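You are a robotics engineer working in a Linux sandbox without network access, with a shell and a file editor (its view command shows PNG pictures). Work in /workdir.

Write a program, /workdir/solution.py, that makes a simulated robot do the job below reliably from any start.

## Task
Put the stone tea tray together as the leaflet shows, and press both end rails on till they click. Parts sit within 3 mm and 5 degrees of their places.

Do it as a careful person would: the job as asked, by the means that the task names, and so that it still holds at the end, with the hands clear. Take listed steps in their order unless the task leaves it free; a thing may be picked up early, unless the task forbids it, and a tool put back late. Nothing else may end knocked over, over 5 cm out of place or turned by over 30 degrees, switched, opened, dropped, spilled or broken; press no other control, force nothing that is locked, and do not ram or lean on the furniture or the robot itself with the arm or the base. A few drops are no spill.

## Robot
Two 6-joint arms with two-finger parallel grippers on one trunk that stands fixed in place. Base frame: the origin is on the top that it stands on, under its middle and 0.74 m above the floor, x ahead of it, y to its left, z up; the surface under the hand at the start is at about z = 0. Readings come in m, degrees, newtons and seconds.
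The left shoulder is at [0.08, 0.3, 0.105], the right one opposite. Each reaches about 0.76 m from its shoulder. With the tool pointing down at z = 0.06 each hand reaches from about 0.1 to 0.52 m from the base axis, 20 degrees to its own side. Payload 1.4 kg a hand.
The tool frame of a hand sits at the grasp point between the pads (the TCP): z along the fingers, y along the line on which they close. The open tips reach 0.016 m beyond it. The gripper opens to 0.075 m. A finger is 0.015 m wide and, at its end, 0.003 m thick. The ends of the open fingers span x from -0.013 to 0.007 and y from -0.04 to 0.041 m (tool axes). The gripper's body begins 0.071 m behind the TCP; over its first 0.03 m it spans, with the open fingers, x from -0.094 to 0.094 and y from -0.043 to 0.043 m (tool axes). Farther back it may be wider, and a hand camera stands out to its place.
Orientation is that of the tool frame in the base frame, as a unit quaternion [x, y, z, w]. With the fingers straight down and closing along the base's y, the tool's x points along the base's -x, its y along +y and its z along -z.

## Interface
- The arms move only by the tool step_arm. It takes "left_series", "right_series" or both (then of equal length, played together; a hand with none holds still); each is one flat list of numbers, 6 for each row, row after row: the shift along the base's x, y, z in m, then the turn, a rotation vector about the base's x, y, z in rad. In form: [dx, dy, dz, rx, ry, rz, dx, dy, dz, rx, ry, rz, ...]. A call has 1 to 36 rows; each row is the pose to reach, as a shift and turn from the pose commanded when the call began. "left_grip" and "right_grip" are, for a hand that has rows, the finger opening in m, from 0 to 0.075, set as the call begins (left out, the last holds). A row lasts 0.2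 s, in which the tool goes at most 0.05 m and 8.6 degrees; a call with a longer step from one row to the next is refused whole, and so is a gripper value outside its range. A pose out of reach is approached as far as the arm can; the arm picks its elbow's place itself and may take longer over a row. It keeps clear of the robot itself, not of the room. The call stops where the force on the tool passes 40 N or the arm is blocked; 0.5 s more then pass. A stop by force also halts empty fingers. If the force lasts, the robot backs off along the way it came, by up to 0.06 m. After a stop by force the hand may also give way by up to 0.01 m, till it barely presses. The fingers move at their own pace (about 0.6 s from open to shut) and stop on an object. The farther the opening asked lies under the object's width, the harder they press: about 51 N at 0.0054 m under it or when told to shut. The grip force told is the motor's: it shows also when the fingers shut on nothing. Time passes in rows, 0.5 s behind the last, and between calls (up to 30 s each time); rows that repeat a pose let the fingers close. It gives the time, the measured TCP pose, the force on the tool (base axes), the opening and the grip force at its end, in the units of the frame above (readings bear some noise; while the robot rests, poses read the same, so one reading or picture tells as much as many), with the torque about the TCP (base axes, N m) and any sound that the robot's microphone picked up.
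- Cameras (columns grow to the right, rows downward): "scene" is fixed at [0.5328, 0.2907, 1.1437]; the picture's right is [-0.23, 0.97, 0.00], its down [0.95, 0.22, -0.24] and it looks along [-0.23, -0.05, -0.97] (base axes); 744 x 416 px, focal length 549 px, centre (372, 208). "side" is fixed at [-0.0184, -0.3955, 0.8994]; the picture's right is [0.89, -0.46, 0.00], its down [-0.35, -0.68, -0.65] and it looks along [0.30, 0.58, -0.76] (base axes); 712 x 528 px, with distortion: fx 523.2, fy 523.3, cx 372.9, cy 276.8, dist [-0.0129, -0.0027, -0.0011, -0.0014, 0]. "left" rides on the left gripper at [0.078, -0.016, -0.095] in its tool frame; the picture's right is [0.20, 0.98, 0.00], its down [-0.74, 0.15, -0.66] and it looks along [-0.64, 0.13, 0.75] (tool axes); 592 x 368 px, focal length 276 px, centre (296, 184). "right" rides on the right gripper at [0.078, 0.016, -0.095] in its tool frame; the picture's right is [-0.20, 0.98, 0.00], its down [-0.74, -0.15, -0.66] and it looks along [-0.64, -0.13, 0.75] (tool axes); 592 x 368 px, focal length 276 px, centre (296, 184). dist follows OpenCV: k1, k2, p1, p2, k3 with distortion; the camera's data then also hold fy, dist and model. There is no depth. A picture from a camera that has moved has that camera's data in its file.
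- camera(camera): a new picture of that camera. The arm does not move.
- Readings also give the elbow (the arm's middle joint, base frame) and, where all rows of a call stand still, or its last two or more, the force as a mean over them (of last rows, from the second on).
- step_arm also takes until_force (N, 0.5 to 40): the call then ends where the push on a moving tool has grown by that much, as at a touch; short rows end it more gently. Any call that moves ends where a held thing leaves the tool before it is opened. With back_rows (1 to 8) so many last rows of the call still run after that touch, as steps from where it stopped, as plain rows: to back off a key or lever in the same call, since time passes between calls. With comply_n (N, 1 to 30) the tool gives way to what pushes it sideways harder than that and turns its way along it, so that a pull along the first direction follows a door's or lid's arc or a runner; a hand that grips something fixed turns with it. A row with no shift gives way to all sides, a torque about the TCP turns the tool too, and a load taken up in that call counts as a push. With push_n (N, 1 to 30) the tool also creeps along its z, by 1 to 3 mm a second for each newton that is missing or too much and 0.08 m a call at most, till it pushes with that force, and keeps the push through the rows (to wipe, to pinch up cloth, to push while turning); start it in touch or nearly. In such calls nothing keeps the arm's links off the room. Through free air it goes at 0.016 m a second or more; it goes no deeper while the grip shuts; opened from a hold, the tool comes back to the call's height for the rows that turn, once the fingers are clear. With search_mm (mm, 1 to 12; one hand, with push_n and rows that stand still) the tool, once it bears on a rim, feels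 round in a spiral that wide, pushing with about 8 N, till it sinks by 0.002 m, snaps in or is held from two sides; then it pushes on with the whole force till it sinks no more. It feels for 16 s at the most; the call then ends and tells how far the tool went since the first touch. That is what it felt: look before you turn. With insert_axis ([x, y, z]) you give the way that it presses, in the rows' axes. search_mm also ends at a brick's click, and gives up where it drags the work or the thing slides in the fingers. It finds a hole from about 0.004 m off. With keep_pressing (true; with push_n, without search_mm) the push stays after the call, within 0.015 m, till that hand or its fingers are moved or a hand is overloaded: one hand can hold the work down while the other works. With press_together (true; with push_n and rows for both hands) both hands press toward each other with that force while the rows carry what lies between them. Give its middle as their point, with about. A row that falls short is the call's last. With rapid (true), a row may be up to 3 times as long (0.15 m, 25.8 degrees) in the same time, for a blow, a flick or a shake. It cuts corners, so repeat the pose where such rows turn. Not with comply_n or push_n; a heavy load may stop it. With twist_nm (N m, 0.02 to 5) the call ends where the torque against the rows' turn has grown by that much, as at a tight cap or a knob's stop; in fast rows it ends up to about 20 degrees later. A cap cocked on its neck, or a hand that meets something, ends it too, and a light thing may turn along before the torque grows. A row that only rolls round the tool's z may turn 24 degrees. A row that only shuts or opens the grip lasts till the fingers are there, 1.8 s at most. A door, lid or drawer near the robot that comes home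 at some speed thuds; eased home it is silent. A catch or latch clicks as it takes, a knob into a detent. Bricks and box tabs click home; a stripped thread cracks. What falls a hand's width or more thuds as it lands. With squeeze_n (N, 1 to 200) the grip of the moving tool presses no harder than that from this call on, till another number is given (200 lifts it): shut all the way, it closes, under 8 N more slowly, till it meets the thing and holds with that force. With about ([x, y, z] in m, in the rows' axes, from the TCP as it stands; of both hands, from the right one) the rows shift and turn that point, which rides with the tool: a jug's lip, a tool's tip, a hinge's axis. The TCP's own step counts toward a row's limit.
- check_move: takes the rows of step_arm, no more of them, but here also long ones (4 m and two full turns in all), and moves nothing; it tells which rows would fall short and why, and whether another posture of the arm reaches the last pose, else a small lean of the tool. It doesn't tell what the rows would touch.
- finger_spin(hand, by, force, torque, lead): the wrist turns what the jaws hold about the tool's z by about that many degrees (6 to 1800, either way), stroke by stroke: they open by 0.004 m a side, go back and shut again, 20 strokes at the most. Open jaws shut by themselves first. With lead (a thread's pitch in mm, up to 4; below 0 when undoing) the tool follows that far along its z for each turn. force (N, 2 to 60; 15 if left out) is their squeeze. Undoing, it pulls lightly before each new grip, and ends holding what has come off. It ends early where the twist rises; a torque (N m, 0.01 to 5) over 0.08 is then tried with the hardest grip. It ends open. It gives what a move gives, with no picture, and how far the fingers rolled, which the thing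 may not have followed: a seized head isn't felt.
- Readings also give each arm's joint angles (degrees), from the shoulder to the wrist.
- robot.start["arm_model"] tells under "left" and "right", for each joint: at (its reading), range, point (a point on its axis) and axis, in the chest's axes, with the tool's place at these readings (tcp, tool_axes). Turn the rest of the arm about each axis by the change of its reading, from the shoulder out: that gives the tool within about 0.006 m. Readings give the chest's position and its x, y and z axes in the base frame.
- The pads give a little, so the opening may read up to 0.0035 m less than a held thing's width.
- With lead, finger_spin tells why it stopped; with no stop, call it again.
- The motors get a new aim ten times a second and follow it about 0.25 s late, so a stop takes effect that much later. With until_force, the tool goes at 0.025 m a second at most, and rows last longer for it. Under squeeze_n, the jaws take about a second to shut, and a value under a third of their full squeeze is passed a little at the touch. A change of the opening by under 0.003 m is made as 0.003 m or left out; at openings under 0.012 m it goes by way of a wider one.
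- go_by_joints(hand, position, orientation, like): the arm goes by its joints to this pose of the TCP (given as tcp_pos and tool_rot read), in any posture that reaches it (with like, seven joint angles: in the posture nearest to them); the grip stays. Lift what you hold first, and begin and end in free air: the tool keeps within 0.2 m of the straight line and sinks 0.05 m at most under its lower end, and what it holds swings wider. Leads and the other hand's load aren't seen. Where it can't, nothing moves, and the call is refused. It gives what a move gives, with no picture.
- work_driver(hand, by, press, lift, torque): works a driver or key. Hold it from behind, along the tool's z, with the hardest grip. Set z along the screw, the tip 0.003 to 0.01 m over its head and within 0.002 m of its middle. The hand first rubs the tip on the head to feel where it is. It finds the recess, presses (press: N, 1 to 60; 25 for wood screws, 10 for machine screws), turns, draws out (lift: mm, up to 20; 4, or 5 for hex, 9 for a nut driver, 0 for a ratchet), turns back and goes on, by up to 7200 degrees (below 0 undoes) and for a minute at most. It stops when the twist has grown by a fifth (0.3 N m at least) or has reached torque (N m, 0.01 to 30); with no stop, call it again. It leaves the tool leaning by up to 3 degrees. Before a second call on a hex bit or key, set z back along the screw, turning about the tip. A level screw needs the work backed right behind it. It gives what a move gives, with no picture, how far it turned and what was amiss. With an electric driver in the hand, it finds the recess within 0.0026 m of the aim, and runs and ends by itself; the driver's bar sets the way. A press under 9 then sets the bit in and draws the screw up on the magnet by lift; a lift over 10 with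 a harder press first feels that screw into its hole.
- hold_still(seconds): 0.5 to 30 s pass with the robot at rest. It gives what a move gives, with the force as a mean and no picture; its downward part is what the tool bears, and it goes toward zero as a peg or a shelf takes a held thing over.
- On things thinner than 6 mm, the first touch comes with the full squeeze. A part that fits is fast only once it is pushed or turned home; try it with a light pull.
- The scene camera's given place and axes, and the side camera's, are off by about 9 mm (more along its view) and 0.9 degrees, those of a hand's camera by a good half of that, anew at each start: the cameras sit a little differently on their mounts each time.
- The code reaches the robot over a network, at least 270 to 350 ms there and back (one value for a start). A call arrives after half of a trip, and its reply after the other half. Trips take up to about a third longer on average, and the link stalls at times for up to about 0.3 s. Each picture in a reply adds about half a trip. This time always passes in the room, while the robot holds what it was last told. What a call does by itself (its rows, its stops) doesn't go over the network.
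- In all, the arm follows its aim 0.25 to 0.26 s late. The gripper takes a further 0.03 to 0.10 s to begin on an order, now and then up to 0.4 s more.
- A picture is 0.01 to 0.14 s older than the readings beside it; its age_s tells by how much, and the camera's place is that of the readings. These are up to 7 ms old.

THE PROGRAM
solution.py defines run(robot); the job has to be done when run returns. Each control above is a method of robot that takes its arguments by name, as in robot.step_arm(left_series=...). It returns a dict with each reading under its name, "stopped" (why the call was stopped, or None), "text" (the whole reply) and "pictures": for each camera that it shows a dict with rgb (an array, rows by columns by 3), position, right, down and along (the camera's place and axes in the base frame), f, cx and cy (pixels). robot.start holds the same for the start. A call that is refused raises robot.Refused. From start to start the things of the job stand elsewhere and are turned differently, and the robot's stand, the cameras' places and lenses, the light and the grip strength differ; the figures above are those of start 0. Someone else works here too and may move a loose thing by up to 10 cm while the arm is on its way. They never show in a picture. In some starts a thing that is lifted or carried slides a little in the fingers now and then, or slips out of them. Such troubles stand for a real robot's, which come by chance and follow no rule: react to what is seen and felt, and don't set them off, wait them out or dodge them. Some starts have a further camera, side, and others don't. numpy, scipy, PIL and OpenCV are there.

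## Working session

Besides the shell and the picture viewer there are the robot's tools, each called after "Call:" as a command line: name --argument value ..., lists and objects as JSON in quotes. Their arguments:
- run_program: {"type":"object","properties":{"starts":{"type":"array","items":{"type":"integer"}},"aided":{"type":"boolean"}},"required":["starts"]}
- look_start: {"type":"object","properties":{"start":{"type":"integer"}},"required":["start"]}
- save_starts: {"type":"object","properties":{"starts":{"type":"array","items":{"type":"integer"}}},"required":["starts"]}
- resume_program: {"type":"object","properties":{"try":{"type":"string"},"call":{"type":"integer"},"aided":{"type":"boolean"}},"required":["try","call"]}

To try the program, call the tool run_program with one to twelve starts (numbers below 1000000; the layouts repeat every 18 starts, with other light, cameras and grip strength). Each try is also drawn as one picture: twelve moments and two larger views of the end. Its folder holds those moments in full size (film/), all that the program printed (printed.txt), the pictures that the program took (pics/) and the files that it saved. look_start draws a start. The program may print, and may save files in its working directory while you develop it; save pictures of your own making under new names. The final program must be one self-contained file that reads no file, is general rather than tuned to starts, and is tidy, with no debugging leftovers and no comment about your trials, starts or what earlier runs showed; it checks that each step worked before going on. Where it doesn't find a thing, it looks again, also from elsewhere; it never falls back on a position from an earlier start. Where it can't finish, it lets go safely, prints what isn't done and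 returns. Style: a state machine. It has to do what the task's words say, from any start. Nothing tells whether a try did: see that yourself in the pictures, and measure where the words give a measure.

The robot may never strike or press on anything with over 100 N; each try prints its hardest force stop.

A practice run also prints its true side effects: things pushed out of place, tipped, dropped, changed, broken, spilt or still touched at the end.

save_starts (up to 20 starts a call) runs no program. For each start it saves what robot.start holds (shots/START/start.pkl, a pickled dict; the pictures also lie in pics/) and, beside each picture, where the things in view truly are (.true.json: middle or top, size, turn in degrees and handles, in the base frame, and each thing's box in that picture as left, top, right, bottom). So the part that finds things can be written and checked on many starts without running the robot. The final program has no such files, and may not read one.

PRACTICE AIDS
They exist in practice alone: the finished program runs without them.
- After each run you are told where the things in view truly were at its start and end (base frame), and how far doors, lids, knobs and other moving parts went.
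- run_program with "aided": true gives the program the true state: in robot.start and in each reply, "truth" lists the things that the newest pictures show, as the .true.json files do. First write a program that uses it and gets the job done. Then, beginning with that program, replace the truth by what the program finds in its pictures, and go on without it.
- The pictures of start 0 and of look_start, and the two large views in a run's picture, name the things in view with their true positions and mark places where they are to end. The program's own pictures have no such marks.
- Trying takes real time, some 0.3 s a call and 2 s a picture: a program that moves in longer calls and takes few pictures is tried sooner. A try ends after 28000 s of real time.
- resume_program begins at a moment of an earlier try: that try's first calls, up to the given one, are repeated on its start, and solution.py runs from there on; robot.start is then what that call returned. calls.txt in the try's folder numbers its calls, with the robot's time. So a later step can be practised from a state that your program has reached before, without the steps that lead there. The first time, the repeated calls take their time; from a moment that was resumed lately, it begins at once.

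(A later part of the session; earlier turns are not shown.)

View /workdir/viz/a.png

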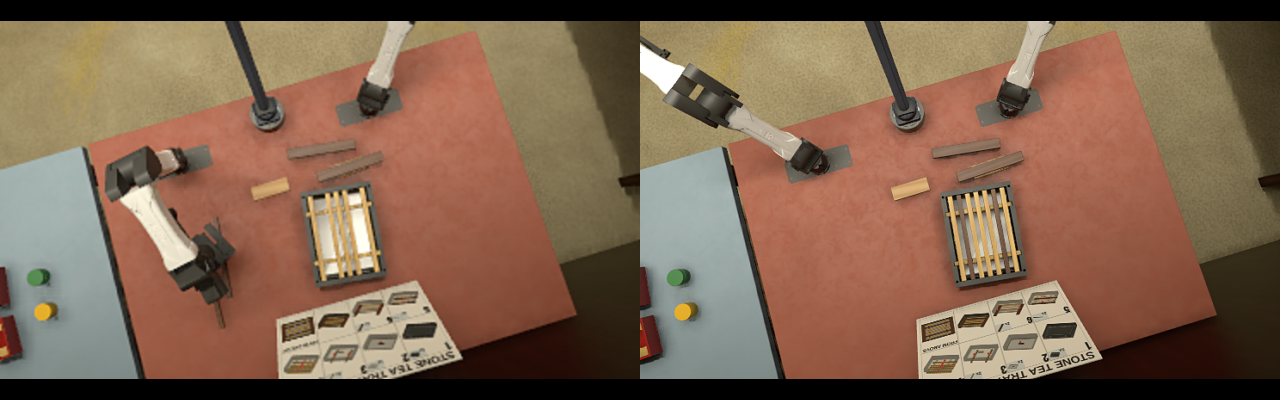

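```bash
cd /workdir; wc -l src/*; cat src/h_job*
```

```text
   323 src/a_geom.py
   232 src/b_shapes.py
   203 src/c_vision.py
   212 src/d_survey.py
   188 src/e_arm.py
   286 src/f_plan.py
   113 src/g_a_study.py
   198 src/g_senses.py
   637 src/h_job.py
  2392 total


# ---------------------------------------------------------------- the job

DRAWN_IN = np.array([0, -15.7, 96.3, 84.4, 0, 0])
PARKED = (np.array([140, 25, 57, 82, 0, 0]), np.array([100, -15.7, 96.3, 84.4, 0, 0]))
PAN_BIAS = 1 * MM  # how much nearer than it is a held pan looks to the camera of that hand
PATCH = Shape([[(-140, -70, 0), (140, 70, 50)]], [], BLUE)
PATCHES = [shift(x, y) @ turn("z", 90) for y in (0.45, 0.15, -0.15, -0.45) for x in (0.22, 0.42)]


def ends_of(shape):
    return np.array([(shape.low[0], 0, 0), (shape.high[0], 0, 0)])


class Hands(Senses):
    """The moves and checks that the states of the job share."""

    def __init__(self, robot):
        super().__init__(robot)
        self.todo = [Place(kind, seat) for kind in LEAFLET_STEPS for seat in kind.seats]
        self.plan, self.relayed, self.eyes = None, False, []

    @property
    def fitter(self):
        return min(self.arms, key=lambda arm: apart(self.tray.world, arm.base))

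    @property
    def seat(self):
        return self.tray.world @ self.todo[0].seat

    def other(self, arm):
        return next(other for other in self.arms if other is not arm)

    def set_plan(self, plan, relayed):
        """A plan that leads to the seat follows the tray."""
        self.plan = plan if relayed else plan._replace(target=inverse(self.tray.world) @ plan.target)
        self.relayed = relayed

    def go(self, arm, goal, gap=None):
        if goal is None:
            raise Setback(f"the {arm.hand} arm can't reach there")
        load = [apply(self.part.local, skin(self.kind.shape))] if self.holder is arm else []
        corners = self.planner(with_part=not load).route(arm, goal, arm.gap if gap is None else gap, load)
        arm.travel(corners, **({} if gap is None else arm.opening(gap)))

    @staticmethod
    def joints_for(arm, T):
        goal = arm.tool.readings_for(T)
        if joint_room(goal) < -1.5:
            raise Setback(f"the {arm.hand} arm can't reach there")
        return goal

    def glide(self, arm, T, **options):
        arm.glide(self.joints_for(arm, T), **options)

    @staticmethod
    def rise(arm, height):
        arm.glide(lifted(arm, arm.tool.world[2, 3] + height))

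    @staticmethod
    def park(arm, where=PARKED[0]):
        goal = where * (SIDE[arm.hand], 1, 1, 1, 1, 1)
        if np.abs(arm.tool.q - goal).max() > 3:
            swings = [DRAWN_IN + (swing, 0, 0, 0, 0, 0) for swing in (arm.tool.q[0], 100 * SIDE[arm.hand])]
            arm.travel([lifted(arm, CRUISE), *swings, goal])

    def make_way_for(self, arm):
        self.park(self.other(arm))

    def view_of(self, shape, T, arms=None):
        """Brings the nearest free hand to where its camera shows a shape well, from a side that it has
        not looked from lately and with the wrist not turned far; None if there is no such place."""
        options, free = [], arms or [arm for arm in self.arms if arm is not self.holder]
        for arm in sorted(free, key=lambda arm: apart(T, arm.base) - 0.1 * (arm is self.fitter)):
            if len(options) < 15:
                near = raised(arm, level(T) @ DOWN, 0.06, 0.4)
                near = arm.tool.q if near is None or apart(arm.tool.world, T) < 0.12 else near * (1, 1, 1, 1, 1, 0)
                for worth, q, eye in self.planner(with_part=True).viewpoints(arm, shape, T, 0.025):
                    novelty = min([0.15] + [np.linalg.norm(eye - used) for used in self.eyes])
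                    options.append((worth * novelty / (1 + np.abs(q - near).max() / 150), arm, q, eye))
        if not options:
            return None
        _, arm, goal, eye = max(options, key=lambda option: option[0])
        self.eyes.append(eye)
        self.make_way_for(arm)
        self.go(arm, goal, Arm.WIDE_OPEN)
        return self.look(arm)

    def study(self, kind, shape, T, radius, view=None, enough=2.2):
        """Looks for a part from three sides of a shape at a pose, and takes it for the part at hand."""
        views = []
        for _ in range(3):
            view = view or self.view_of(shape, T)
            views, view = views + ([self.keep(view, T)] if view else []), None
        known = self.tray_things() + [(thing.pose, thing.kind) for thing in self.loose if thing.camera is None]
        worth, posture, found = Study(views, kind, known).recognise(T, radius) if views else (0, None, None)
        if worth < enough:
            return False
        self.kind, self.loose = posture, [thing for thing in self.loose if not same_place(thing.pose, found)]
        self.part.reset(found, spread(2, 2, 1.5, 2, 0.7, 0.7))
        return True

    def straddle(self, arm, kind, frame, pick, see):
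        """Sets the open fingers round a thing, looking and correcting on the way."""
        above = shift(z=kind.shape.high[2] - kind.grip.depth + 0.012)
        self.go(arm, arm.tool.readings_for(frame() @ above @ pick), kind.grip.width + MARGIN)
        for lift, tolerance in ((above, 3 * MM), (np.eye(4), 2.5 * MM)):
            for attempt in range(4):
                if attempt or lift is not above:
                    self.glide(arm, frame() @ lift @ pick)
                if not see(self.look(arm)):
                    raise Setback(f"the {kind.name} is not under the hand")
                miss = np.linalg.norm((frame() @ lift @ pick - arm.tool.world)[:3, 3])
                if miss < tolerance:
                    break
            if miss > 2 * tolerance:
                if lift is not above and kind not in (PAN, WALL):
                    self.bumps += [frame() @ pick @ shift(y=side * (arm.gap / 2 + 2 * MM)) for side in SIGNS]
                raise Setback(f"the hand stays {miss / MM:.0f} mm from its place at the {kind.name}")

    @staticmethod
    def gripping(arm, kind):
        return abs(arm.gap - kind.grip.width + 1 * MM) < 2.5 * MM

    def check_grip(self, arm, kind):
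        if not self.gripping(arm, kind):
            raise Setback(f"the fingers read {arm.gap / MM:.0f} mm, so they don't hold the {kind.name}")

    def clamp(self, hold, rise):
        """Takes in that shut fingers centre the part and set it straight; it may rise a little as they do."""
        self.part.loosen(spread(0.6, 10, rise, 20, 0.3, 10))
        for _ in range(2):
            self.part.pin(inverse(hold), spread(FREE, 0.4, FREE, 0.7, FREE, 0.3))

    def let_go(self, arm, parent):
        arm.relax()
        self.part.attach(parent)
        arm.grip(self.kind.grip.width + 8 * MM)
        self.rise(arm, 0.03)

    def over_target(self, height):
        """The pose of the part at a height above the place that it is bound for."""
        return (np.eye(4) if self.relayed else self.tray.world) @ shift(z=height) @ self.plan.target

    def holding(self, height):
        return self.over_target(height) @ inverse(self.part.local)

    def height_left(self):
        """How far the held part still is above its place, at the fingers."""
        return self.plan.arm.tool.world[2, 3] - self.holding(0)[2, 3]

    def off_target(self, height):
        """How far the ends of the part lie from where they would be at a height above its place."""
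        ends = ends_of(self.kind.shape)
        return apply(self.part.world, ends) - apply(self.over_target(height), ends)

    def near_seat(self, beside, above):
        if self.relayed:
            return False
        miss = self.off_target(0)
        return np.abs(miss[:, :2]).max() < beside and miss[:, 2].max() < above

    def hover(self, height, tolerance):
        """Looks and corrects till the held part is at a height straight above its seat."""
        arm = self.plan.arm
        for attempt in range(4):
            self.check_grip(arm, self.kind)
            view = self.look(arm)
            self.see_held(view, not attempt)
            if not self.see_tray(view) and not attempt and not self.see_tray(self.look_from_above()):
                return False
            miss = np.abs(self.off_target(height)).max(0)
            if np.hypot(*miss[:2]) < tolerance and miss[2] < 3 * MM:
                break
            self.glide(arm, self.holding(height))
        return True

    def feel_in(self, before, stroke, scale):
        """Makes one stroke, with its waves scaled; tells whether the part followed."""
        arm, lead = self.plan.arm, np.copysign(1, self.plan.hold[0, 3])
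        end, goals = lead * (self.kind.shape.high[0] - 7 * MM), []
        widths, periods = np.transpose([stroke.along, stroke.across, stroke.about])
        for row, (low, high, outward) in enumerate(np.linspace(before.goal, stroke.goal, stroke.rows + 1) * MM):
            along, across, about = scale * widths * np.sin(2 * np.pi * row / periods)
            T = shift(end + lead * outward, 0, low) @ exp(spread(along, across, yaw=about))
            T = T @ turn("y", (high - low) / (2 * end) / DEG) @ shift(-end)
            T = self.over_target(0) @ T @ inverse(self.part.local)
            goals.append(self.joints_for(arm, T))
        arm.trace(np.vstack([steps(arm.base, arm.tool.q, goals[0], 4 * MM), *goals[1:]]))
        return arm.tool.world[2, 3] - T[2, 3] < 4.5 * MM


class Assembly(Hands):
    """The state machine. Each state is a method that does one step, checks it and returns the
    next state; a `Setback` in any of them leads to `recover`."""
    MOST_SETBACKS, MOST_STEPS, MOST_PULLS = 12, 150, 4

    def __init__(self, robot):
        super().__init__(robot)
        self.calibrated, self.lost = [], None
        self.setbacks = self.steps = self.tries = self.pulls = 0

    def run(self):
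        state = self.take_stock
        while state:
            try:
                state = state()
            except (Setback, self.robot.Refused) as trouble:
                state = self.retry(self.recover, trouble)
            self.steps += 1
            if state and (self.setbacks >= self.MOST_SETBACKS or self.steps >= self.MOST_STEPS):
                state = self.give_up()

    def retry(self, state, reason):
        print(f"Setback: {reason}.")
        self.setbacks += 1
        return state

    # ---- finding things

    def take_stock(self):
        """Clears the scene camera's view and finds the tray and all that lies about."""
        for arm in self.arms:
            self.park(arm, PARKED[self.setbacks % 4 == 3])
        self.survey()
        if not self.tray_known:
            return self.search
        if self.holder:
            return self.carry
        return self.inspect if self.kind else self.choose

    def calibrate(self):
        """Learns an arm's errors from views of the tray."""
        arm = next(arm for arm in (self.fitter, *self.arms) if arm not in self.calibrated)
        towards, used, seen = (self.tray.world - arm.base)[:2, 3], [], 0
        bearing = turn("z", np.arctan2(towards[1], towards[0]) / DEG)
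        goal = solve_joints(arm.base, arm.base @ bearing @ shift(0.22, 0, 0.06) @ DOWN)
        self.make_way_for(arm)
        while seen < 7 and len(used) < seen + 3:
            self.go(arm, goal, Arm.WIDE_OPEN)
            used.append(goal)
            seen += self.see_tray(self.look(arm), [STILL]) is not None
            views = self.planner().viewpoints(arm, TRAY.shape, self.tray.world, 0.035 if seen else 0.06)
            novelty = [worth * np.linalg.norm((np.array(used) - q) * (1, 1, 1, 2, 2, 0.5), axis=1).min()
                       for worth, q, _ in views]
            goal = views[np.argmax(novelty)][1] if views else goal + (8, 0, 0, 0, 0, 0)
        if seen < 5 and (arm is self.fitter or self.setbacks < 2):
            raise Setback(f"the {arm.hand} hand's camera doesn't find the tray")
        self.calibrated.append(arm)
        return self.choose

    def choose(self):
        """Chooses the nearest part for the leaflet's next step, once none is lost."""
        if not self.todo:
            return self.finish
        if len(self.calibrated) < len(self.arms):
            return self.calibrate
        if self.lost is not None:
            return self.trace_lost
        things = self.candidates()
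        if not things:
            return self.search
        thing = min(things, key=lambda thing: apart(thing.pose, self.fitter.base) - 0.5 * min(thing.score, 0.6))
        self.loose.remove(thing)
        return self.turn_to(thing)

    def candidates(self):
        return [thing for thing in self.loose if thing.kind is self.todo[0].kind and not self.is_refuted(thing.pose)]

    def turn_to(self, thing):
        self.adopt(self.part, thing)
        self.kind = thing.kind
        return self.examine

    def trace_lost(self):
        """Looks round the place where a part was lost, lest it stay lying on the tray."""
        kind = self.todo[0].kind
        one_short = len(self.candidates()) < self.missing(kind)
        if self.study(kind, PATCH, level(self.lost), 0.2, enough=2.2 if one_short else 3.2):
            return self.take_up
        if one_short and self.setbacks % 3:
            raise Setback(f"the lost {kind.name} is not found")
        self.lost = None
        return self.choose

    def search(self):
        """Looks all over the table with the hands for what the scene camera doesn't show."""
        kind = self.todo[0].kind if self.tray_known else TRAY
        for patch in PATCHES:
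            view = self.view_of(PATCH, patch)
            view = view and self.hide_leaflet(view)
            if view and kind is TRAY:
                self.find_tray(view)
                if self.tray_known:
                    return self.carry if self.holder else self.choose
            elif view:
                for thing in self.find_loose(Overview(view)):
                    if thing.kind is kind and not self.is_refuted(thing.pose):
                        return self.turn_to(Sighting(kind, thing.pose))
        self.refuted, self.lost = [], self.tray.world if self.tray_known else None
        raise Setback(f"the {kind.name} is not in sight")

    def examine(self):
        """Looks at the part from close by: where exactly it lies, and on which side."""
        kind, seen_at = self.kind, self.part.world
        view = self.view_of(kind.shape, seen_at)
        if view and not self.over_tray(seen_at):
            if self.see_part(view, (STILL, NUDGED), enough=0.85 if len(POSTURES[kind]) > 1 else 0.78, good=0.85):
                self.see_neighbours(view, self.part.world, 0.06)
                return self.plan_move
        if self.study(kind, kind.shape, seen_at, 0.12, view):
            return self.take_up
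        self.refuted.append(seen_at)
        raise Setback(f"no {kind.name} is found where one was seen")

    def take_up(self):
        """Goes on with a stray part, which may have fallen right into its seat."""
        end = 180 * (self.seat[:3, 0] @ self.part.world[:3, 0] < 0)
< truncated lines 331-338 >
...orld
        lean = lean_needed(fitter, self.tray.world, self.todo)
        if lean > (max(LEANS) if self.pulls else EASY_LEAN) and self.pulls < self.MOST_PULLS:
            return self.draw_tray
        if kind.upright is not None:
            return self.plan_righting
        offers = {arm: planner.picks(arm, kind, source) for arm in self.arms}
        plans = [planner.transfer(arm, kind, offers[arm], self.seat, kind.fit.entry + 0.01, 1) for arm in self.arms]
        plans = [plan._replace(cost=plan.cost + 8 * (plan.arm is not fitter)) for plan in plans]
        plan, relayed = min(plans, key=lambda plan: plan.cost), False
        if plan.cost > (1e3 if kind is RAIL or self.over_tray(source) else 6):
            if not any(offers.values()) and kind.grip.spare:
                offers = {arm: planner.picks(arm, kind, source, kind.grip.spare) for arm in self.arms}
            relay = planner.relay(offers, kind, fitter, self.seat)
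            if relay.cost + 5 < plan.cost:
                plan, relayed = relay, True
        if plan.cost == np.inf:
            return self.nudge
        self.set_plan(plan, relayed)
        return self.approach

    def plan_righting(self):
        """Chooses a grasp on a fallen part from which the other hand can take it over."""
        planner, best = self.planner(), Plan(np.inf, None, None, None, None)
        for arm in self.arms:
            for cost, hold, pick in planner.picks(arm, self.kind, self.part.world)[:8]:
                if cost < best.cost:
                    cost += planner.meeting(arm, self.other(arm), self.kind, hold, self.todo[0].kind, self.seat).cost
                    best = Plan(cost, arm, hold, pick, None) if cost < best.cost else best
        if best.cost == np.inf:
            return self.nudge
        self.set_plan(best, True)
        return self.approach

    def nudge(self):
        """Drags the part by its top to where a hand has room to take it."""
        kind, planner = self.kind, self.planner()
        move = planner.slide(self.arms, kind, self.part.world)
        if move is None:
            raise Setback(f"neither hand has room to take the {kind.name}")

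        def top():
            T = self.part.world @ shift(np.copysign(12.5 * MM, move @ self.part.world[:3, 0]), 0, kind.shape.high[2])
            return level(T, T[2, 3])

        options = [(*planner.fingertips_on(arm, top()), arm) for arm in self.arms]
        cost, tool, arm = min(options, key=lambda option: option[0])
        if cost == np.inf:
            raise Setback(f"no fingertip reaches the {kind.name}")
        self.make_way_for(arm)
        self.go(arm, raised(arm, top() @ tool, (top() @ tool)[2, 3] + 0.03), 0)
        for height in (8 * MM, -1.5 * MM):
            self.see_close(self.look(arm))
            self.glide(arm, shift(z=height) @ top() @ tool)
        self.part.attach(arm.tool)
        try:
            arm.rub(self.joints_for(arm, pose(1.2 * move) @ arm.tool.world), 5)
        finally:
            self.part.attach(None)
        self.rise(arm, 0.04)
        self.lost, self.kind = self.part.world, None
        return self.retry(self.take_stock, f"the {kind.name} had to be moved to make room for the fingers")

    def draw_tray(self):
        """Shifts the tray a little by one of its walls, so that all its seats come within reach."""
        arm, self.pulls = self.fitter, self.pulls + 1
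        move = Planner(self.loose_things() + self.part_things()).tray_shift(arm, self.tray.world, self.todo)
        plan = None if move is None else self.planner(with_part=True).tray_handle(arm, self.tray.world, move)
        if plan is None or plan.cost == np.inf:
            return self.plan_move
        self.make_way_for(arm)
        self.straddle(arm, WALL, lambda: self.tray.world @ plan.hold, plan.pick, self.see_tray)
        arm.grip(0)
        self.check_grip(arm, WALL)
        self.tray.attach(arm.tool)
        try:
            arm.insist(self.joints_for(arm, plan.target @ arm.tool.world))
            arm.relax()
        finally:
            self.tray.attach(None)
            self.tray.reset(level(self.tray.world), spread(6, 6, 3, 0.3, 0.3, 4))
            arm.grip(WALL.grip.width + 8 * MM)
        self.rise(arm, 0.03)
        self.kind = None
        return self.take_stock

    def approach(self):
        """Sets the open fingers round the part."""
        arm, pick = self.plan.arm, self.plan.pick
        self.make_way_for(arm)
        self.straddle(arm, self.kind, lambda: self.part.world, pick, self.see_close)
        return self.grasp

    def grasp(self):
        """Shuts the fingers, which centre the part between them, and lifts it."""
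        arm, rolled = self.plan.arm, not np.allclose(self.plan.pick, self.plan.hold)
        in_place, source = self.kind is PAN and self.near_seat(8 * MM, 3 * MM), self.part.world
        self.part.attach(arm.tool)
        arm.grip(0)
        self.check_grip(arm, self.kind)
        self.clamp(self.plan.hold, 2 if rolled else 0.5)
        self.tries, self.lost, self.bumps, self.eyes = 0, None, [], []
        if in_place:
            return self.centre
        self.rise(arm, 0.025 + self.over_tray(source) * max(0, TRAY.shape.high[2] - source[2, 3]))
        self.check_grip(arm, self.kind)
        if self.kind.upright is not None:
            return self.hand_over
        return self.set_aside if self.relayed else self.align

    def hand_over(self):
        """Rights a part that had fallen over: the other hand takes it by what should be its top."""
        giver, taker, lying, kind = self.holder, self.other(self.holder), self.kind, self.todo[0].kind
        plan = self.planner().meeting(giver, taker, lying, inverse(self.part.local), kind, self.seat)
        if plan.cost == np.inf:
            return self.retry(self.put_down, f"the {kind.name} can't be handed over with this grasp")
        self.go(giver, giver.tool.readings_for(plan.target @ inverse(self.part.local @ lying.upright)))
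        self.check_grip(giver, lying)
        self.see_held(self.look(giver), True)
        upright = Frame(self.filter, lying.upright, spread(1.5, 1.5, 1.5, 1.5, 1, 1), self.part)

        def see(view):
            doubts = (STILL, spread(6, 4, 4, 2, 2, 2))
            return self.measure(view, upright, kind.shape, doubts, self.hand_things(), False, 0.38, 0.8)

        self.go(taker, taker.tool.readings_for(upright.world @ shift(z=0.06) @ plan.hold), kind.grip.width + MARGIN)
        try:
            self.straddle(taker, kind, lambda: upright.world, plan.hold, see)
            taker.grip(0)
            self.check_grip(taker, kind)
            self.kind, self.relayed = kind, False
            self.part.reset(inverse(taker.tool.world) @ upright.world, spread(1.5, pitch=1), taker.tool)
            self.clamp(plan.hold, 1.5)
        finally:
            free = self.other(self.holder)
            free.grip(0.05)
            self.glide(free, free.tool.world @ RETREAT)
        self.check_grip(taker, kind)
        self.make_way_for(taker)
        return self.carry

    def carry(self):
        """Chooses how to go on with the part in the hand, as it is held now."""
        if self.kind.upright is not None:
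            return self.hand_over
        hold = inverse(self.part.local)
        plan = self.planner().transfer(self.holder, self.kind, [(0, hold, hold)], self.seat, self.kind.fit.entry + 0.01)
        if self.relayed or plan.cost == np.inf:
            return self.put_down
        self.set_plan(plan, False)
        return self.align

    def put_down(self):
        """Finds a free spot for the held part, so that it can be taken anew."""
        arm, hold, planner = self.holder, inverse(self.part.local), self.planner()
        for seat in (self.seat, None)[self.kind.upright is not None:]:
            plan = planner.relay({arm: [(0, hold, hold)]}, self.kind, arm if seat is None else self.fitter, seat)
            if plan.cost < np.inf:
                self.set_plan(plan, True)
                return self.set_aside
        raise Setback(f"there is no free spot for the {self.kind.name}")

    def set_aside(self):
        """Lays the part on the free spot from which it is taken again."""
        arm = self.plan.arm
        self.go(arm, arm.tool.readings_for(self.holding(0.03)))
        self.check_grip(arm, self.kind)
        self.see_held(self.look(arm), True)
        self.glide(arm, self.holding(-3 * MM))
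        if self.height_left() > 7 * MM:
            raise Setback(f"the {self.kind.name} stays {self.height_left() / MM:.0f} mm above the table")
        self.let_go(arm, None)
        kind = self.todo[0].kind
        return self.turn_to(Sighting(kind, level(self.part.world, kind.rest)))

    # ---- putting it in

    def align(self):
        """Brings the part over its seat."""
        arm, entry = self.plan.arm, self.kind.fit.entry
        room = min(joint_room(arm.tool.readings_for(self.holding(height))) for height in (0, entry + 7 * MM))
        self.tries += 1
        if room < 0.5 or self.tries > 3:
            return self.retry(self.put_down, f"the {self.kind.name} doesn't go in with this grasp")
        self.go(arm, raised(arm, self.holding(entry), self.holding(entry + 0.02)[2, 3]))
        if not self.hover(entry + 7 * MM, 2.5 * MM):
            return self.retry(self.take_stock, "the tray is not where it was seen")
        return self.insert

    def insert(self):
        """Feels the part into its seat, the wider the more often that has failed, and lets go of it."""
        arm, fit = self.plan.arm, self.kind.fit
        scale = (0.75 + 0.25 * self.tries) * (-1) ** (self.tries - 1)
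        if all(self.feel_in(*pair, scale) for pair in zip(fit.strokes, fit.strokes[1:])):
            self.glide(arm, self.holding(-4 * MM), step=4 * MM)
        self.tray.loosen(spread(0.3, 0.3, yaw=0.07))
        self.check_grip(arm, self.kind)
        height = self.height_left()
        if height > 5.5 * MM:
            arm.relax()
            self.rise(arm, fit.entry + 0.02 - min(height, fit.entry))
            return self.retry(self.align, f"the {self.kind.name} stays {height / MM:.0f} mm above its seat")
        if self.kind is PAN:
            return self.centre
        self.let_go(arm, self.tray)
        return self.inspect

    def centre(self):
        """Sets the pan down anew till it lies in the middle of its play, and lets go of it."""
        arm = self.plan.arm
        aim = middle = PAN_BIAS * arm.tool.world[:2, 0]
        for attempt in range(5):
            view = self.look(arm)
            self.see_held(view, True)
            self.see_tray(view)
            miss = self.off_target(0).mean(0)[:2] - middle
            if np.linalg.norm(miss) < 1 * MM:
                break
            aim = aim - 0.6 * miss * (attempt > 0)
            for height in (9 * MM, -2 * MM):
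                self.glide(arm, shift(*aim) @ self.holding(height), step=4 * MM)
            self.check_grip(arm, self.kind)
        self.let_go(arm, self.tray)
        return self.inspect

    def inspect(self):
        """Looks whether the part sits in its place."""
        arm, fit = self.plan.arm, self.kind.fit
        play = 0.4 + fit.play / MM / 2
        self.part.reset(shift(z=fit.rest) @ self.plan.target, spread(play, play, 0.4, 0.5, 0.15, play / 3), self.tray)
        doubts = (STILL, spread(3, 2, 6, 1.5, 3, 1), spread(6, 8, 10, 3, 5, 4))
        for _ in range(3):
            view = self.view_of(self.kind.shape, self.part.world, [arm])
            if view and self.see_tray(view) and self.see_part(view, doubts, enough=0.5, good=0.72):
                break
        else:
            self.part.attach(None)
            self.lost = self.part.world
            raise Setback(f"the {self.kind.name} is not seen in its seat")
        miss = self.off_target(fit.rest)
        if np.linalg.norm(miss.mean(0)[:2]) > 2.1 * MM or miss[:, 2].max() > 3 * MM:
            distance = np.linalg.norm(miss, axis=1).max()
            return self.retry(self.plan_move, f"the {self.kind.name} lies {distance / MM:.0f} mm off its seat")
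        return self.press if self.kind is RAIL else self.tick_off

    def press(self):
        """Presses the middle of a rail down with shut fingers till it clicks."""
        arm, top = self.plan.arm, self.kind.shape.high[2]
        _, tool = self.planner().fingertips_on(arm, self.over_target(top))
        self.go(arm, arm.tool.readings_for(self.over_target(top + 0.02) @ tool), 0)
        if not self.see_tray(self.look(arm)):
            raise Setback("the tray is not under the hand")
        self.glide(arm, self.over_target(top - 2 * MM) @ tool)
        arm.press((22, 30, 38))
        arm.relax()
        self.rise(arm, 0.03)
        return self.tick_off if arm.clicked else self.retry(self.inspect, "the rail did not click")

    def tick_off(self):
        """Notes the step as done; after trouble, other things may lie elsewhere."""
        state = self.take_stock if self.setbacks and len(self.todo) > 1 else self.choose
        self.seated.append(self.todo.pop(0))
        self.kind, self.lost, self.setbacks, self.steps = None, None, 0, 0
        self.refuted, self.bumps, self.eyes = [], [], []
        for arm in self.arms:
            arm.clicked = False
        return state

    # ---- trouble, and the end

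    def recover(self):
        """Takes the hands out of the work, and notes where a part has left them."""
        arm = self.holder
        if arm and not self.gripping(arm, self.kind):
            self.lost = self.part.world
            self.part.attach(self.tray if self.near_seat(6 * MM, self.kind.fit.entry + 0.01) else None)
            arm.grip(self.kind.grip.width + 8 * MM)
        if self.part.parent is None:
            self.kind = None
        for arm in self.arms:
            if arm.tool.world[2, 3] < CRUISE - 0.02:
                arm.relax()
                self.rise(arm, 0.03)
        return self.take_stock

    def finish(self):
        for arm in self.arms:
            self.park(arm)
        print("The tea tray is put together.")

    def lay_down(self):
        """Lowers a held part till it touches something, and lets go of it."""
        arm = self.holder
        floor = arm.tool.readings_for(shift(z=-self.part.world[2, 3]) @ arm.tool.world)
        if floor is not None:
            arm.play([*steps(arm.base, arm.aim, floor, 5 * MM)], until_force=12)
            self.let_go(arm, None)

    def give_up(self):
        """Lays down what is held, takes the hands away and tells what is left to do."""
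        for step in (lambda: self.holder and self.put_down()(), lambda: self.holder and self.lay_down(),
                     *(lambda arm=arm: self.park(arm) for arm in self.arms)):
            try:
                step()
            except (Setback, self.robot.Refused) as trouble:
                print(f"Setback: {trouble}.")
        print("Not done:", ", ".join(kind.name for kind, _ in self.todo) or "parking the arms")


def run(robot):
    Assembly(robot).run()
```

```bash
cd /workdir; sed -n 325,342p src/h_job.py; cat src/f_plan.py
```

```text
    def plan_move(self):
        """Chooses the arm and the grasp, and a spot on the way if the part has to change hands."""
        kind, fitter, planner, source = self.kind, self.fitter, self.planner(), self.part.world
        lean = lean_needed(fitter, self.tray.world, self.todo)
        if lean > (max(LEANS) if self.pulls else EASY_LEAN) and self.pulls < self.MOST_PULLS:
            return self.draw_tray
        if kind.upright is not None:
            return self.plan_righting
        offers = {arm: planner.picks(arm, kind, source) for arm in self.arms}
        plans = [planner.transfer(arm, kind, offers[arm], self.seat, kind.fit.entry + 0.01, 1) for arm in self.arms]
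        plans = [plan._replace(cost=plan.cost + 8 * (plan.arm is not fitter)) for plan in plans]
        plan, relayed = min(plans, key=lambda plan: plan.cost), False
        if plan.cost > (1e3 if kind is RAIL or self.over_tray(source) else 6):
            if not any(offers.values()) and kind.grip.spare:
                offers = {arm: planner.picks(arm, kind, source, kind.grip.spare) for arm in self.arms}
            relay = planner.relay(offers, kind, fitter, self.seat)
            if relay.cost + 5 < plan.cost:
                plan, relayed = relay, True


# ---------------------------------------------------------------- planning

Plan = namedtuple("Plan", "cost arm hold pick target")
LEAFLET_LEAN = 36
FIXTURES = np.array([[(-1, -1, -1), (1, 1, -0.002)], [(0, 0, 0), (0, 0, 1.2)],
                     [(0.06, 0.3, 0), (0.06, 0.3, 0.11)], [(0.06, -0.3, 0), (0.06, -0.3, 0.11)]])
FIXTURE_RADII = (0, 0.04, 0.054, 0.054)
GRIPPER_BODY = np.array([*itertools.product((-90, -55, -20, 15), (-45, 0, 45), (-66, -100)),
                         *itertools.product((-80, -10), (-35, 35), (-140, -180)),
                         *itertools.product((70, 106), (-36, 0, 36), (-89, -125))]) * MM
FINGER_LEVELS = ((16, 3.1, -8), (6, 4.3, -13), (-12, 7.5, -29), (-24, 12.6, -40), (-35, 17.2, -50), (-56, 27, -70))
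FINGER_SKIN = np.array([(x, y, z) for z, y, back in FINGER_LEVELS for x in np.linspace(back, 6, 4)]) * MM
OPEN_HAND = np.sort([[(back, s * 37.5, z), (6, s * (37.5 + y), front)]
                     for (front, _, _), (z, y, back) in zip(FINGER_LEVELS, FINGER_LEVELS[1:]) for s in SIGNS]
                    + [[PALM.min(0), PALM.max(0)]], axis=1) * MM
LEANS = (0, 8, -10, 16, -20, 24, -30, 32)
EASY_LEAN = 10
LINK_RADIUS = 0.045
CRUISE = 0.12
MEETING = shift(0.28, 0, 0.18)
RETREAT = shift(z=-0.05)
ROOM = 2.5
EASY = 4.0
PEG = 11 * MM
MARGIN = 11 * MM


def skin(shape):
    """Points along the edges of a shape's outer box."""
    counts = np.ceil((shape.high - shape.low) / 0.02).astype(int) + 1
    points = np.array(list(itertools.product(*map(np.linspace, shape.low, shape.high, counts))))
    return points[((points == shape.low) | (points == shape.high)).sum(1) >= 2]


def hand_points(gap):
    fingers = FINGER_SKIN + (0, gap / 2, 0)
    return np.vstack([fingers, fingers * (1, -1, 1), GRIPPER_BODY])


def hold_pose(kind, offset, end, lean):
    """The tool in the frame of a part that it holds, offset towards the end that its camera is over."""
    height = kind.grip.depth + 7 * MM * abs(np.sin(lean * DEG))
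    return turn("z", end) @ shift(-offset, 0, height) @ turn("y", -lean) @ DOWN @ shift(z=-FINGERTIP)


def holds(kind, offsets, leans=LEANS):
    """The ways to hold a part, as (cost, tool pose in its frame)."""
    for offset, end, lean in itertools.product(offsets, (0, 180), leans):
        yield (lean / (10 if lean > 0 else 16)) ** 2 + offsets.index(offset), hold_pose(kind, offset, end, lean)


def rolls(grip):
    """The ways to tip the hand over a part's long axis, so little that the closing fingers set
    the part straight, as (cost, change of the hold)."""
    for roll in (0, 6, -6, 12, -12):
        rise = (grip.width / 2 + 8 * MM) * abs(np.sin(roll * DEG))
        if rise < 3.2 * MM:
            yield abs(roll) / 3, shift(z=grip.depth + rise) @ turn("x", roll) @ shift(z=-grip.depth)


def reach(arm, T):
    """Joint readings for a tool pose, if it is well within the arm's range."""
    q, outward = arm.tool.readings_for(T), (T - arm.base)[:2, 3]
    farther = solve_joints(arm.base, shift(*outward * 8 * MM / np.linalg.norm(outward)) @ T)
    return q if joint_room(q) > ROOM and joint_room(farther) > 0 else None


def lean_needed(arm, tray, places):
    """How far the hand has to lean for the most awkward of these places in a tray."""
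    def serves(kind, seat, lean):
        poses = [shift(z=height) @ tray @ seat for height in (0, kind.fit.entry + 0.01)]
        return any(all(reach(arm, T @ hold) is not None for T in poses)
                   for _, hold in holds(kind, kind.grip.offsets, [lean]))
    return max(next((abs(lean) for lean in LEANS if serves(*place, lean)), 90) for place in places)


def raised(arm, T, height, radius=1.0):
    """Joint angles above a tool pose, drawn in to a radius and leaning as much as they must."""
    outward = T[:2, 3] - arm.base[:2, 3]
    bearing = turn("z", np.arctan2(outward[1], outward[0]) / DEG)
    centre = arm.base[:2, 3] + outward * np.clip(radius / np.linalg.norm(outward), 0, 1)
    for lean in range(0, 46, 3):
        tilt = bearing @ turn("y", -lean) @ bearing.T
        q = arm.tool.readings_for(shift(*centre, max(height, T[2, 3])) @ tilt @ pose(rotation=T[:3, :3]))
        if q is not None and q[3] < JOINT_MAX[3] - ROOM and q[3] > JOINT_MIN[3] + ROOM:
            return q.clip(JOINT_MIN + ROOM, JOINT_MAX - ROOM)
    return None


def lifted(arm, height):
    """Joint angles with the tool at a height above where it is, as straight above it as can be."""
    q, swing = raised(arm, arm.tool.world, height), max(0, height - arm.tool.world[2, 3]) / 0.4 / DEG
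    return arm.tool.q - (0, swing, 0, 0, 0, 0) if q is None else q


class Planner:
    """Finds grasps, viewpoints and routes among things, each a pose and its kind."""

    def __init__(self, things):
        self.things = things
        obstacles = [(np.eye(4), FIXTURES), *((T, kind.shape.boxes) for T, kind in things)]
        self.into = np.array([inverse(T) for T, boxes in obstacles for _ in boxes])
        self.boxes = np.concatenate([boxes for _, boxes in obstacles])
        self.radii = np.pad(FIXTURE_RADII, (0, len(self.boxes) - len(FIXTURES)))[:, None]

    def distance(self, points, first=0):
        local = points @ self.into[first:, :3, :3].transpose(0, 2, 1) + self.into[first:, None, :3, 3]
        outside = np.maximum(self.boxes[first:, :1] - local, local - self.boxes[first:, 1:]).clip(0)
        return (np.sqrt(np.square(outside).sum(-1)) - self.radii[first:]).min(0)

    def clearance(self, arm, path, points):
        """Least distance of the forearm and of points that ride with the tool from all obstacles."""
        frames = np.array([links(arm.tool.base.local, q + arm.tool.errors[0]) for q in path])
        carried = points @ frames[:, 6, :3, :3].transpose(0, 2, 1) + frames[:, None, 6, :3, 3]
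        forearm = np.linspace(frames[:, 2, :3, 3], frames[:, 3, :3, 3], 5).reshape(-1, 3)
        return min(self.distance(carried.reshape(-1, 3)).min(), self.distance(forearm).min() - LINK_RADIUS)

    def route(self, arm, goal, gap, load):
        """Corners of a clear way to the goal: straight if it is near, else over the top."""
        points, start = np.vstack([hand_points(gap), *load]), arm.tool.q
        here, there = arm.tool.world, arm.tool.at(goal)
        options = [[start, goal]] if stride(arm.base, start, goal, 0.15) < 1 else []
        for height, radius in ((CRUISE, 1), (CRUISE + 0.02, 0.36), (0.17, 0.3), (0.2, 0.24), (0.25, 0.3)):
            options.append([lifted(arm, CRUISE), raised(arm, here, height, radius),
                            raised(arm, there, height, radius), raised(arm, there, CRUISE)])
        best, widest = None, 1 * MM
        for corners in options:
            if all(q is not None for q in corners):
                margin = self.clearance(arm, densify(corners, 4), points)
                if margin > max(3 * MM, min(0.022, self.clearance(arm, [corners[0], corners[-1]], points) - 2 * MM)):
                    return [*corners, goal]
                if margin > widest:
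                    best, widest = [*corners, goal], margin
        if best is None:
            raise Setback(f"the {arm.hand} arm has no clear way")
        return best

    def strain(self, arm, T, gap, rise):
        """What it costs to work at a tool pose and to rise from it; infinite if it can't be done."""
        q, above = reach(arm, T), reach(arm, shift(z=rise) @ T)
        if q is None or above is None or raised(arm, T, CRUISE) is None:
            return np.inf
        tips = self.distance(apply(T, hand_points(gap)[:2 * len(FINGER_SKIN)])).min()
        body = self.clearance(arm, [q], GRIPPER_BODY)
        if tips < 0.5 * MM or body < 6 * MM or not arm.clears_itself(q):
            return np.inf
        return (max(0, 1 - tips / (5 * MM)) + 3 * max(0, 1 - body / 0.02)
                + max(0, 1 - min(joint_room(q), joint_room(above)) / 8) + (q[5] / 150) ** 2)

    def picks(self, arm, kind, source, offsets=None):
        """The ways to take a part where it lies, as (cost, hold, tool pose in the part's frame)."""
        found = []
        for cost, hold in holds(kind, offsets or kind.grip.offsets):
            for extra, roll in rolls(kind.grip):
                total = cost + extra + self.strain(arm, source @ roll @ hold, kind.grip.width + MARGIN, 0.025)
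                if total < np.inf:
                    found.append((total, hold, roll @ hold))
                    break
        return sorted(found, key=lambda entry: entry[0])

    def transfer(self, arm, kind, picks, target, rise, care=0):
        """The cheapest of some picks that also sets the part down at a target, either way round;
        `care` weighs how much a leaning hand hinders that."""
        best = Plan(np.inf, arm, None, None, None)
        for cost, hold, pick in picks:
            for turned in (target, target @ turn("z", 180)):
                if cost < best.cost:
                    total = cost + care * 66 * (1 + hold[2, 2]) + self.strain(arm, turned @ hold, kind.grip.width, rise)
                    best = Plan(total, arm, hold, pick, turned) if total < best.cost else best
        return best

    def relay(self, offers, kind, taker, seat):
        """A move to a free spot on the table, from which another arm or a better grasp does the rest;
        `offers` holds the picks of each arm, and the seat is None if it is of no account yet."""
        edges, best = skin(kind.shape), Plan(np.inf, None, None, None, None)
        grid = itertools.product(np.arange(0.14, 0.53, 0.025), np.arange(-0.55, 0.56, 0.025), range(0, 180, 15))
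        spots = np.array([shift(x, y, min(kind.rest, PEG)) @ turn("z", angle) for x, y, angle in grid])
        for arm, picks in offers.items():
            far = np.array([np.linalg.norm(spots[:, :2, 3] - a.base[:2, 3], axis=1) for a in (arm, taker)])
            order, tries = np.argsort(np.abs(far - 0.3).max(0)), 60
            for spot in spots[order]:
                if not picks or not tries or best.cost < picks[0][0] + 1:
                    break
                if self.distance(apply(spot, edges), 1).min() > 0.02:
                    tries -= 1
                    first = self.transfer(arm, kind, picks[:6], spot, 0.03)
                    if first.cost < best.cost:
                        again = self.picks(taker, kind, spot)
                        rest = self.transfer(taker, kind, again, spot if seat is None else seat, kind.fit.entry).cost
                        if rest < EASY and first.cost + rest < best.cost:
                            best = first._replace(cost=first.cost + rest)
        return best

    def meeting(self, giver, taker, lying, hold, kind, seat):
        """The taker's plan for a fallen part that the giver holds out, top first; its target is the
        pose of the upright part. A grasp that also does for the seat is preferred."""
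        takes = [(cost + min(6, self.transfer(taker, kind, [(0, take, take)], seat, kind.fit.entry).cost), take)
                 for cost, take in holds(kind, kind.grip.offsets, LEANS[:3])]
        best, offer = Plan(np.inf, taker, None, None, None), inverse(lying.upright) @ hold
        for swing, roll, end in itertools.product((0, 25, -25), (45, 65, 90), (0, 180)):
            T = MEETING @ turn("z", swing) @ turn("x", -roll * SIDE[taker.hand]) @ turn("z", end)
            if reach(giver, T @ offer @ RETREAT) is None:
                continue
            first = self.strain(giver, T @ offer, lying.grip.width, 0)
            beside = Planner([*self.things, (T @ offer, HAND)])
            for cost, take in takes:
                if first + cost < best.cost and reach(taker, T @ shift(z=0.06) @ take) is not None:
                    total = first + cost + beside.strain(taker, T @ take, kind.grip.width + MARGIN, 0)
                    best = Plan(total, taker, take, take, T) if total < best.cost else best
        return best

    def fingertips_on(self, arm, spot):
        """How shut fingers press on a spot with little load on the wrist, as (cost, tool pose in its frame)."""
        def cost(tool):
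            q = reach(arm, spot @ tool)
            if q is None:
                return np.inf
            lead = 30 * bracing(links(arm.base, q))
            return (self.strain(arm, spot @ tool, 0, 0.03) + np.abs(lead[3:]).sum() / 4 + 20 * (1 + tool[2, 2])
                    + max(0, -joint_room(q + lead)))
        tools = [turn("z", yaw) @ turn("y", -lean) @ DOWN @ shift(z=-FINGERTIP)
                 for lean in (0, 8, -8, 16, -16, 24, -24, 32) for yaw in range(0, 360, 15)]
        return min(((cost(tool), tool) for tool in tools), key=lambda entry: entry[0])

    def tray_shift(self, arm, tray, places):
        """The shortest free move of the tray that makes its places easiest to reach; None if none helps."""
        inward = (arm.base - tray)[:3, 3] * (1, 1, 0) * np.sign(apart(arm.base, tray) - 0.3)
        best, move = lean_needed(arm, tray, places), None
        for length, angle in itertools.product((0.022, 0.032, 0.042), (0, 20, -20, 45, -45)):
            step = apply(turn("z", angle), inward) / np.linalg.norm(inward)
            if self.distance(apply(pose(step * length + 0.013 * UP) @ tray, skin(TRAY.shape)), 1).min() > 9 * MM:
                lean = max(EASY_LEAN, lean_needed(arm, pose(step * (length - 5 * MM)) @ tray, places))
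                lean -= length * np.cos(angle * DEG) * (lean > EASY_LEAN)
                if lean < best:
                    best, move = lean, step * length
        return move

    def tray_handle(self, arm, tray, move):
        """The plan to shift the tray by one of its walls: in line with its middle, and with room
        for the wrist to brace itself."""
        best = Plan(np.inf, arm, None, None, None)
        for wall in WALLS:
            for cost, hold, pick in self.picks(arm, WALL, tray @ wall):
                q = reach(arm, pose(move) @ tray @ wall @ pick)
                if q is not None and np.allclose(hold, pick):
                    lever = np.cross((tray @ wall @ pick - tray)[:3, 3], move)[2] / np.linalg.norm(move)
                    cost += abs(lever) / 0.03 + max(0, q[3] - 62) / 3
                    best = Plan(cost, arm, wall, pick, pose(move)) if cost < best.cost else best
        return best

    def slide(self, arms, kind, source):
        """The shortest free shift of a part after which a hand can take it; None if there is none."""
        body = skin(kind.shape) * (1, 1, 0.3) + 0.6 * kind.shape.high[2] * UP
        fingers = hand_points(kind.grip.width + MARGIN)[:2 * len(FINGER_SKIN)]
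        fingers = apply(hold_pose(kind, 0, 0, 0), fingers * (0, 1, 1))
        moves = []
        for length, angle in itertools.product((0.03, 0.05, 0.08, 0.12), range(0, 360, 30)):
            step = length * turn("z", heading(source) + angle)[:3, 0]
            gaps = np.array([self.distance(apply(source, body) + share * step, 1) for share in np.linspace(0, 1.2, 10)])
            touching = (gaps[..., None] < (1 * MM, 6 * MM)).sum(1)
            if (touching <= touching[0] + (0, 1)).all():
                room = min(0.012, self.distance(apply(source, fingers) + step, 1).min())
                moves.append((0.1 * length - room, step))
        moves = [step for _, step in sorted(moves, key=lambda move: move[0])]
        return next((step for step in moves if any(self.picks(arm, kind, pose(step) @ source) for arm in arms)), None)

    def viewpoints(self, arm, shape, T, margin):
        """Joint angles from which the hand camera shows a shape, as (worth, angles, eye), best first."""
        points, found = apply(T, skin(shape)), []
        top, mount = apply(T, (0, 0, shape.high[2])), arm.camera.local
        backs, heights, leans = (-0.05, 0, 0.04, 0.08, 0.15, 0.24, 0.33), (0.08, 0.12, 0.17), (-30, -15, 0, 15)
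        for yaw, back, height, lean in itertools.product(range(0, 360, 30), backs, heights, leans):
            tool = pose(top) @ turn("z", heading(T) + yaw) @ shift(-back, 0, height) @ turn("y", -lean) @ DOWN
            q = solve_joints(arm.tool.base.local, tool)
            if joint_room(q) > 8:
                seen, eye = apply(inverse(tool @ mount), points), (tool @ mount)[:3, 3]
                inside = (np.abs(seen[:, :2]) < seen[:, 2:] * (1, 0.62)).all(1)
                inside &= ~blocked(mount[:3, 3], apply(mount, seen), OPEN_HAND, 0)
                sharpness = ((eye - top)[2] / np.square(seen).sum(1)).mean() ** 0.5
                found.append((inside.mean() ** 2 * sharpness, q - arm.tool.errors[0], eye))
        found.sort(key=lambda entry: -entry[0])
        clear = (view for view in found
                 if view[0] > 0.2 and self.clearance(arm, [view[1]], hand_points(Arm.WIDE_OPEN)) > margin)
        return list(itertools.islice(clear, 60))
```

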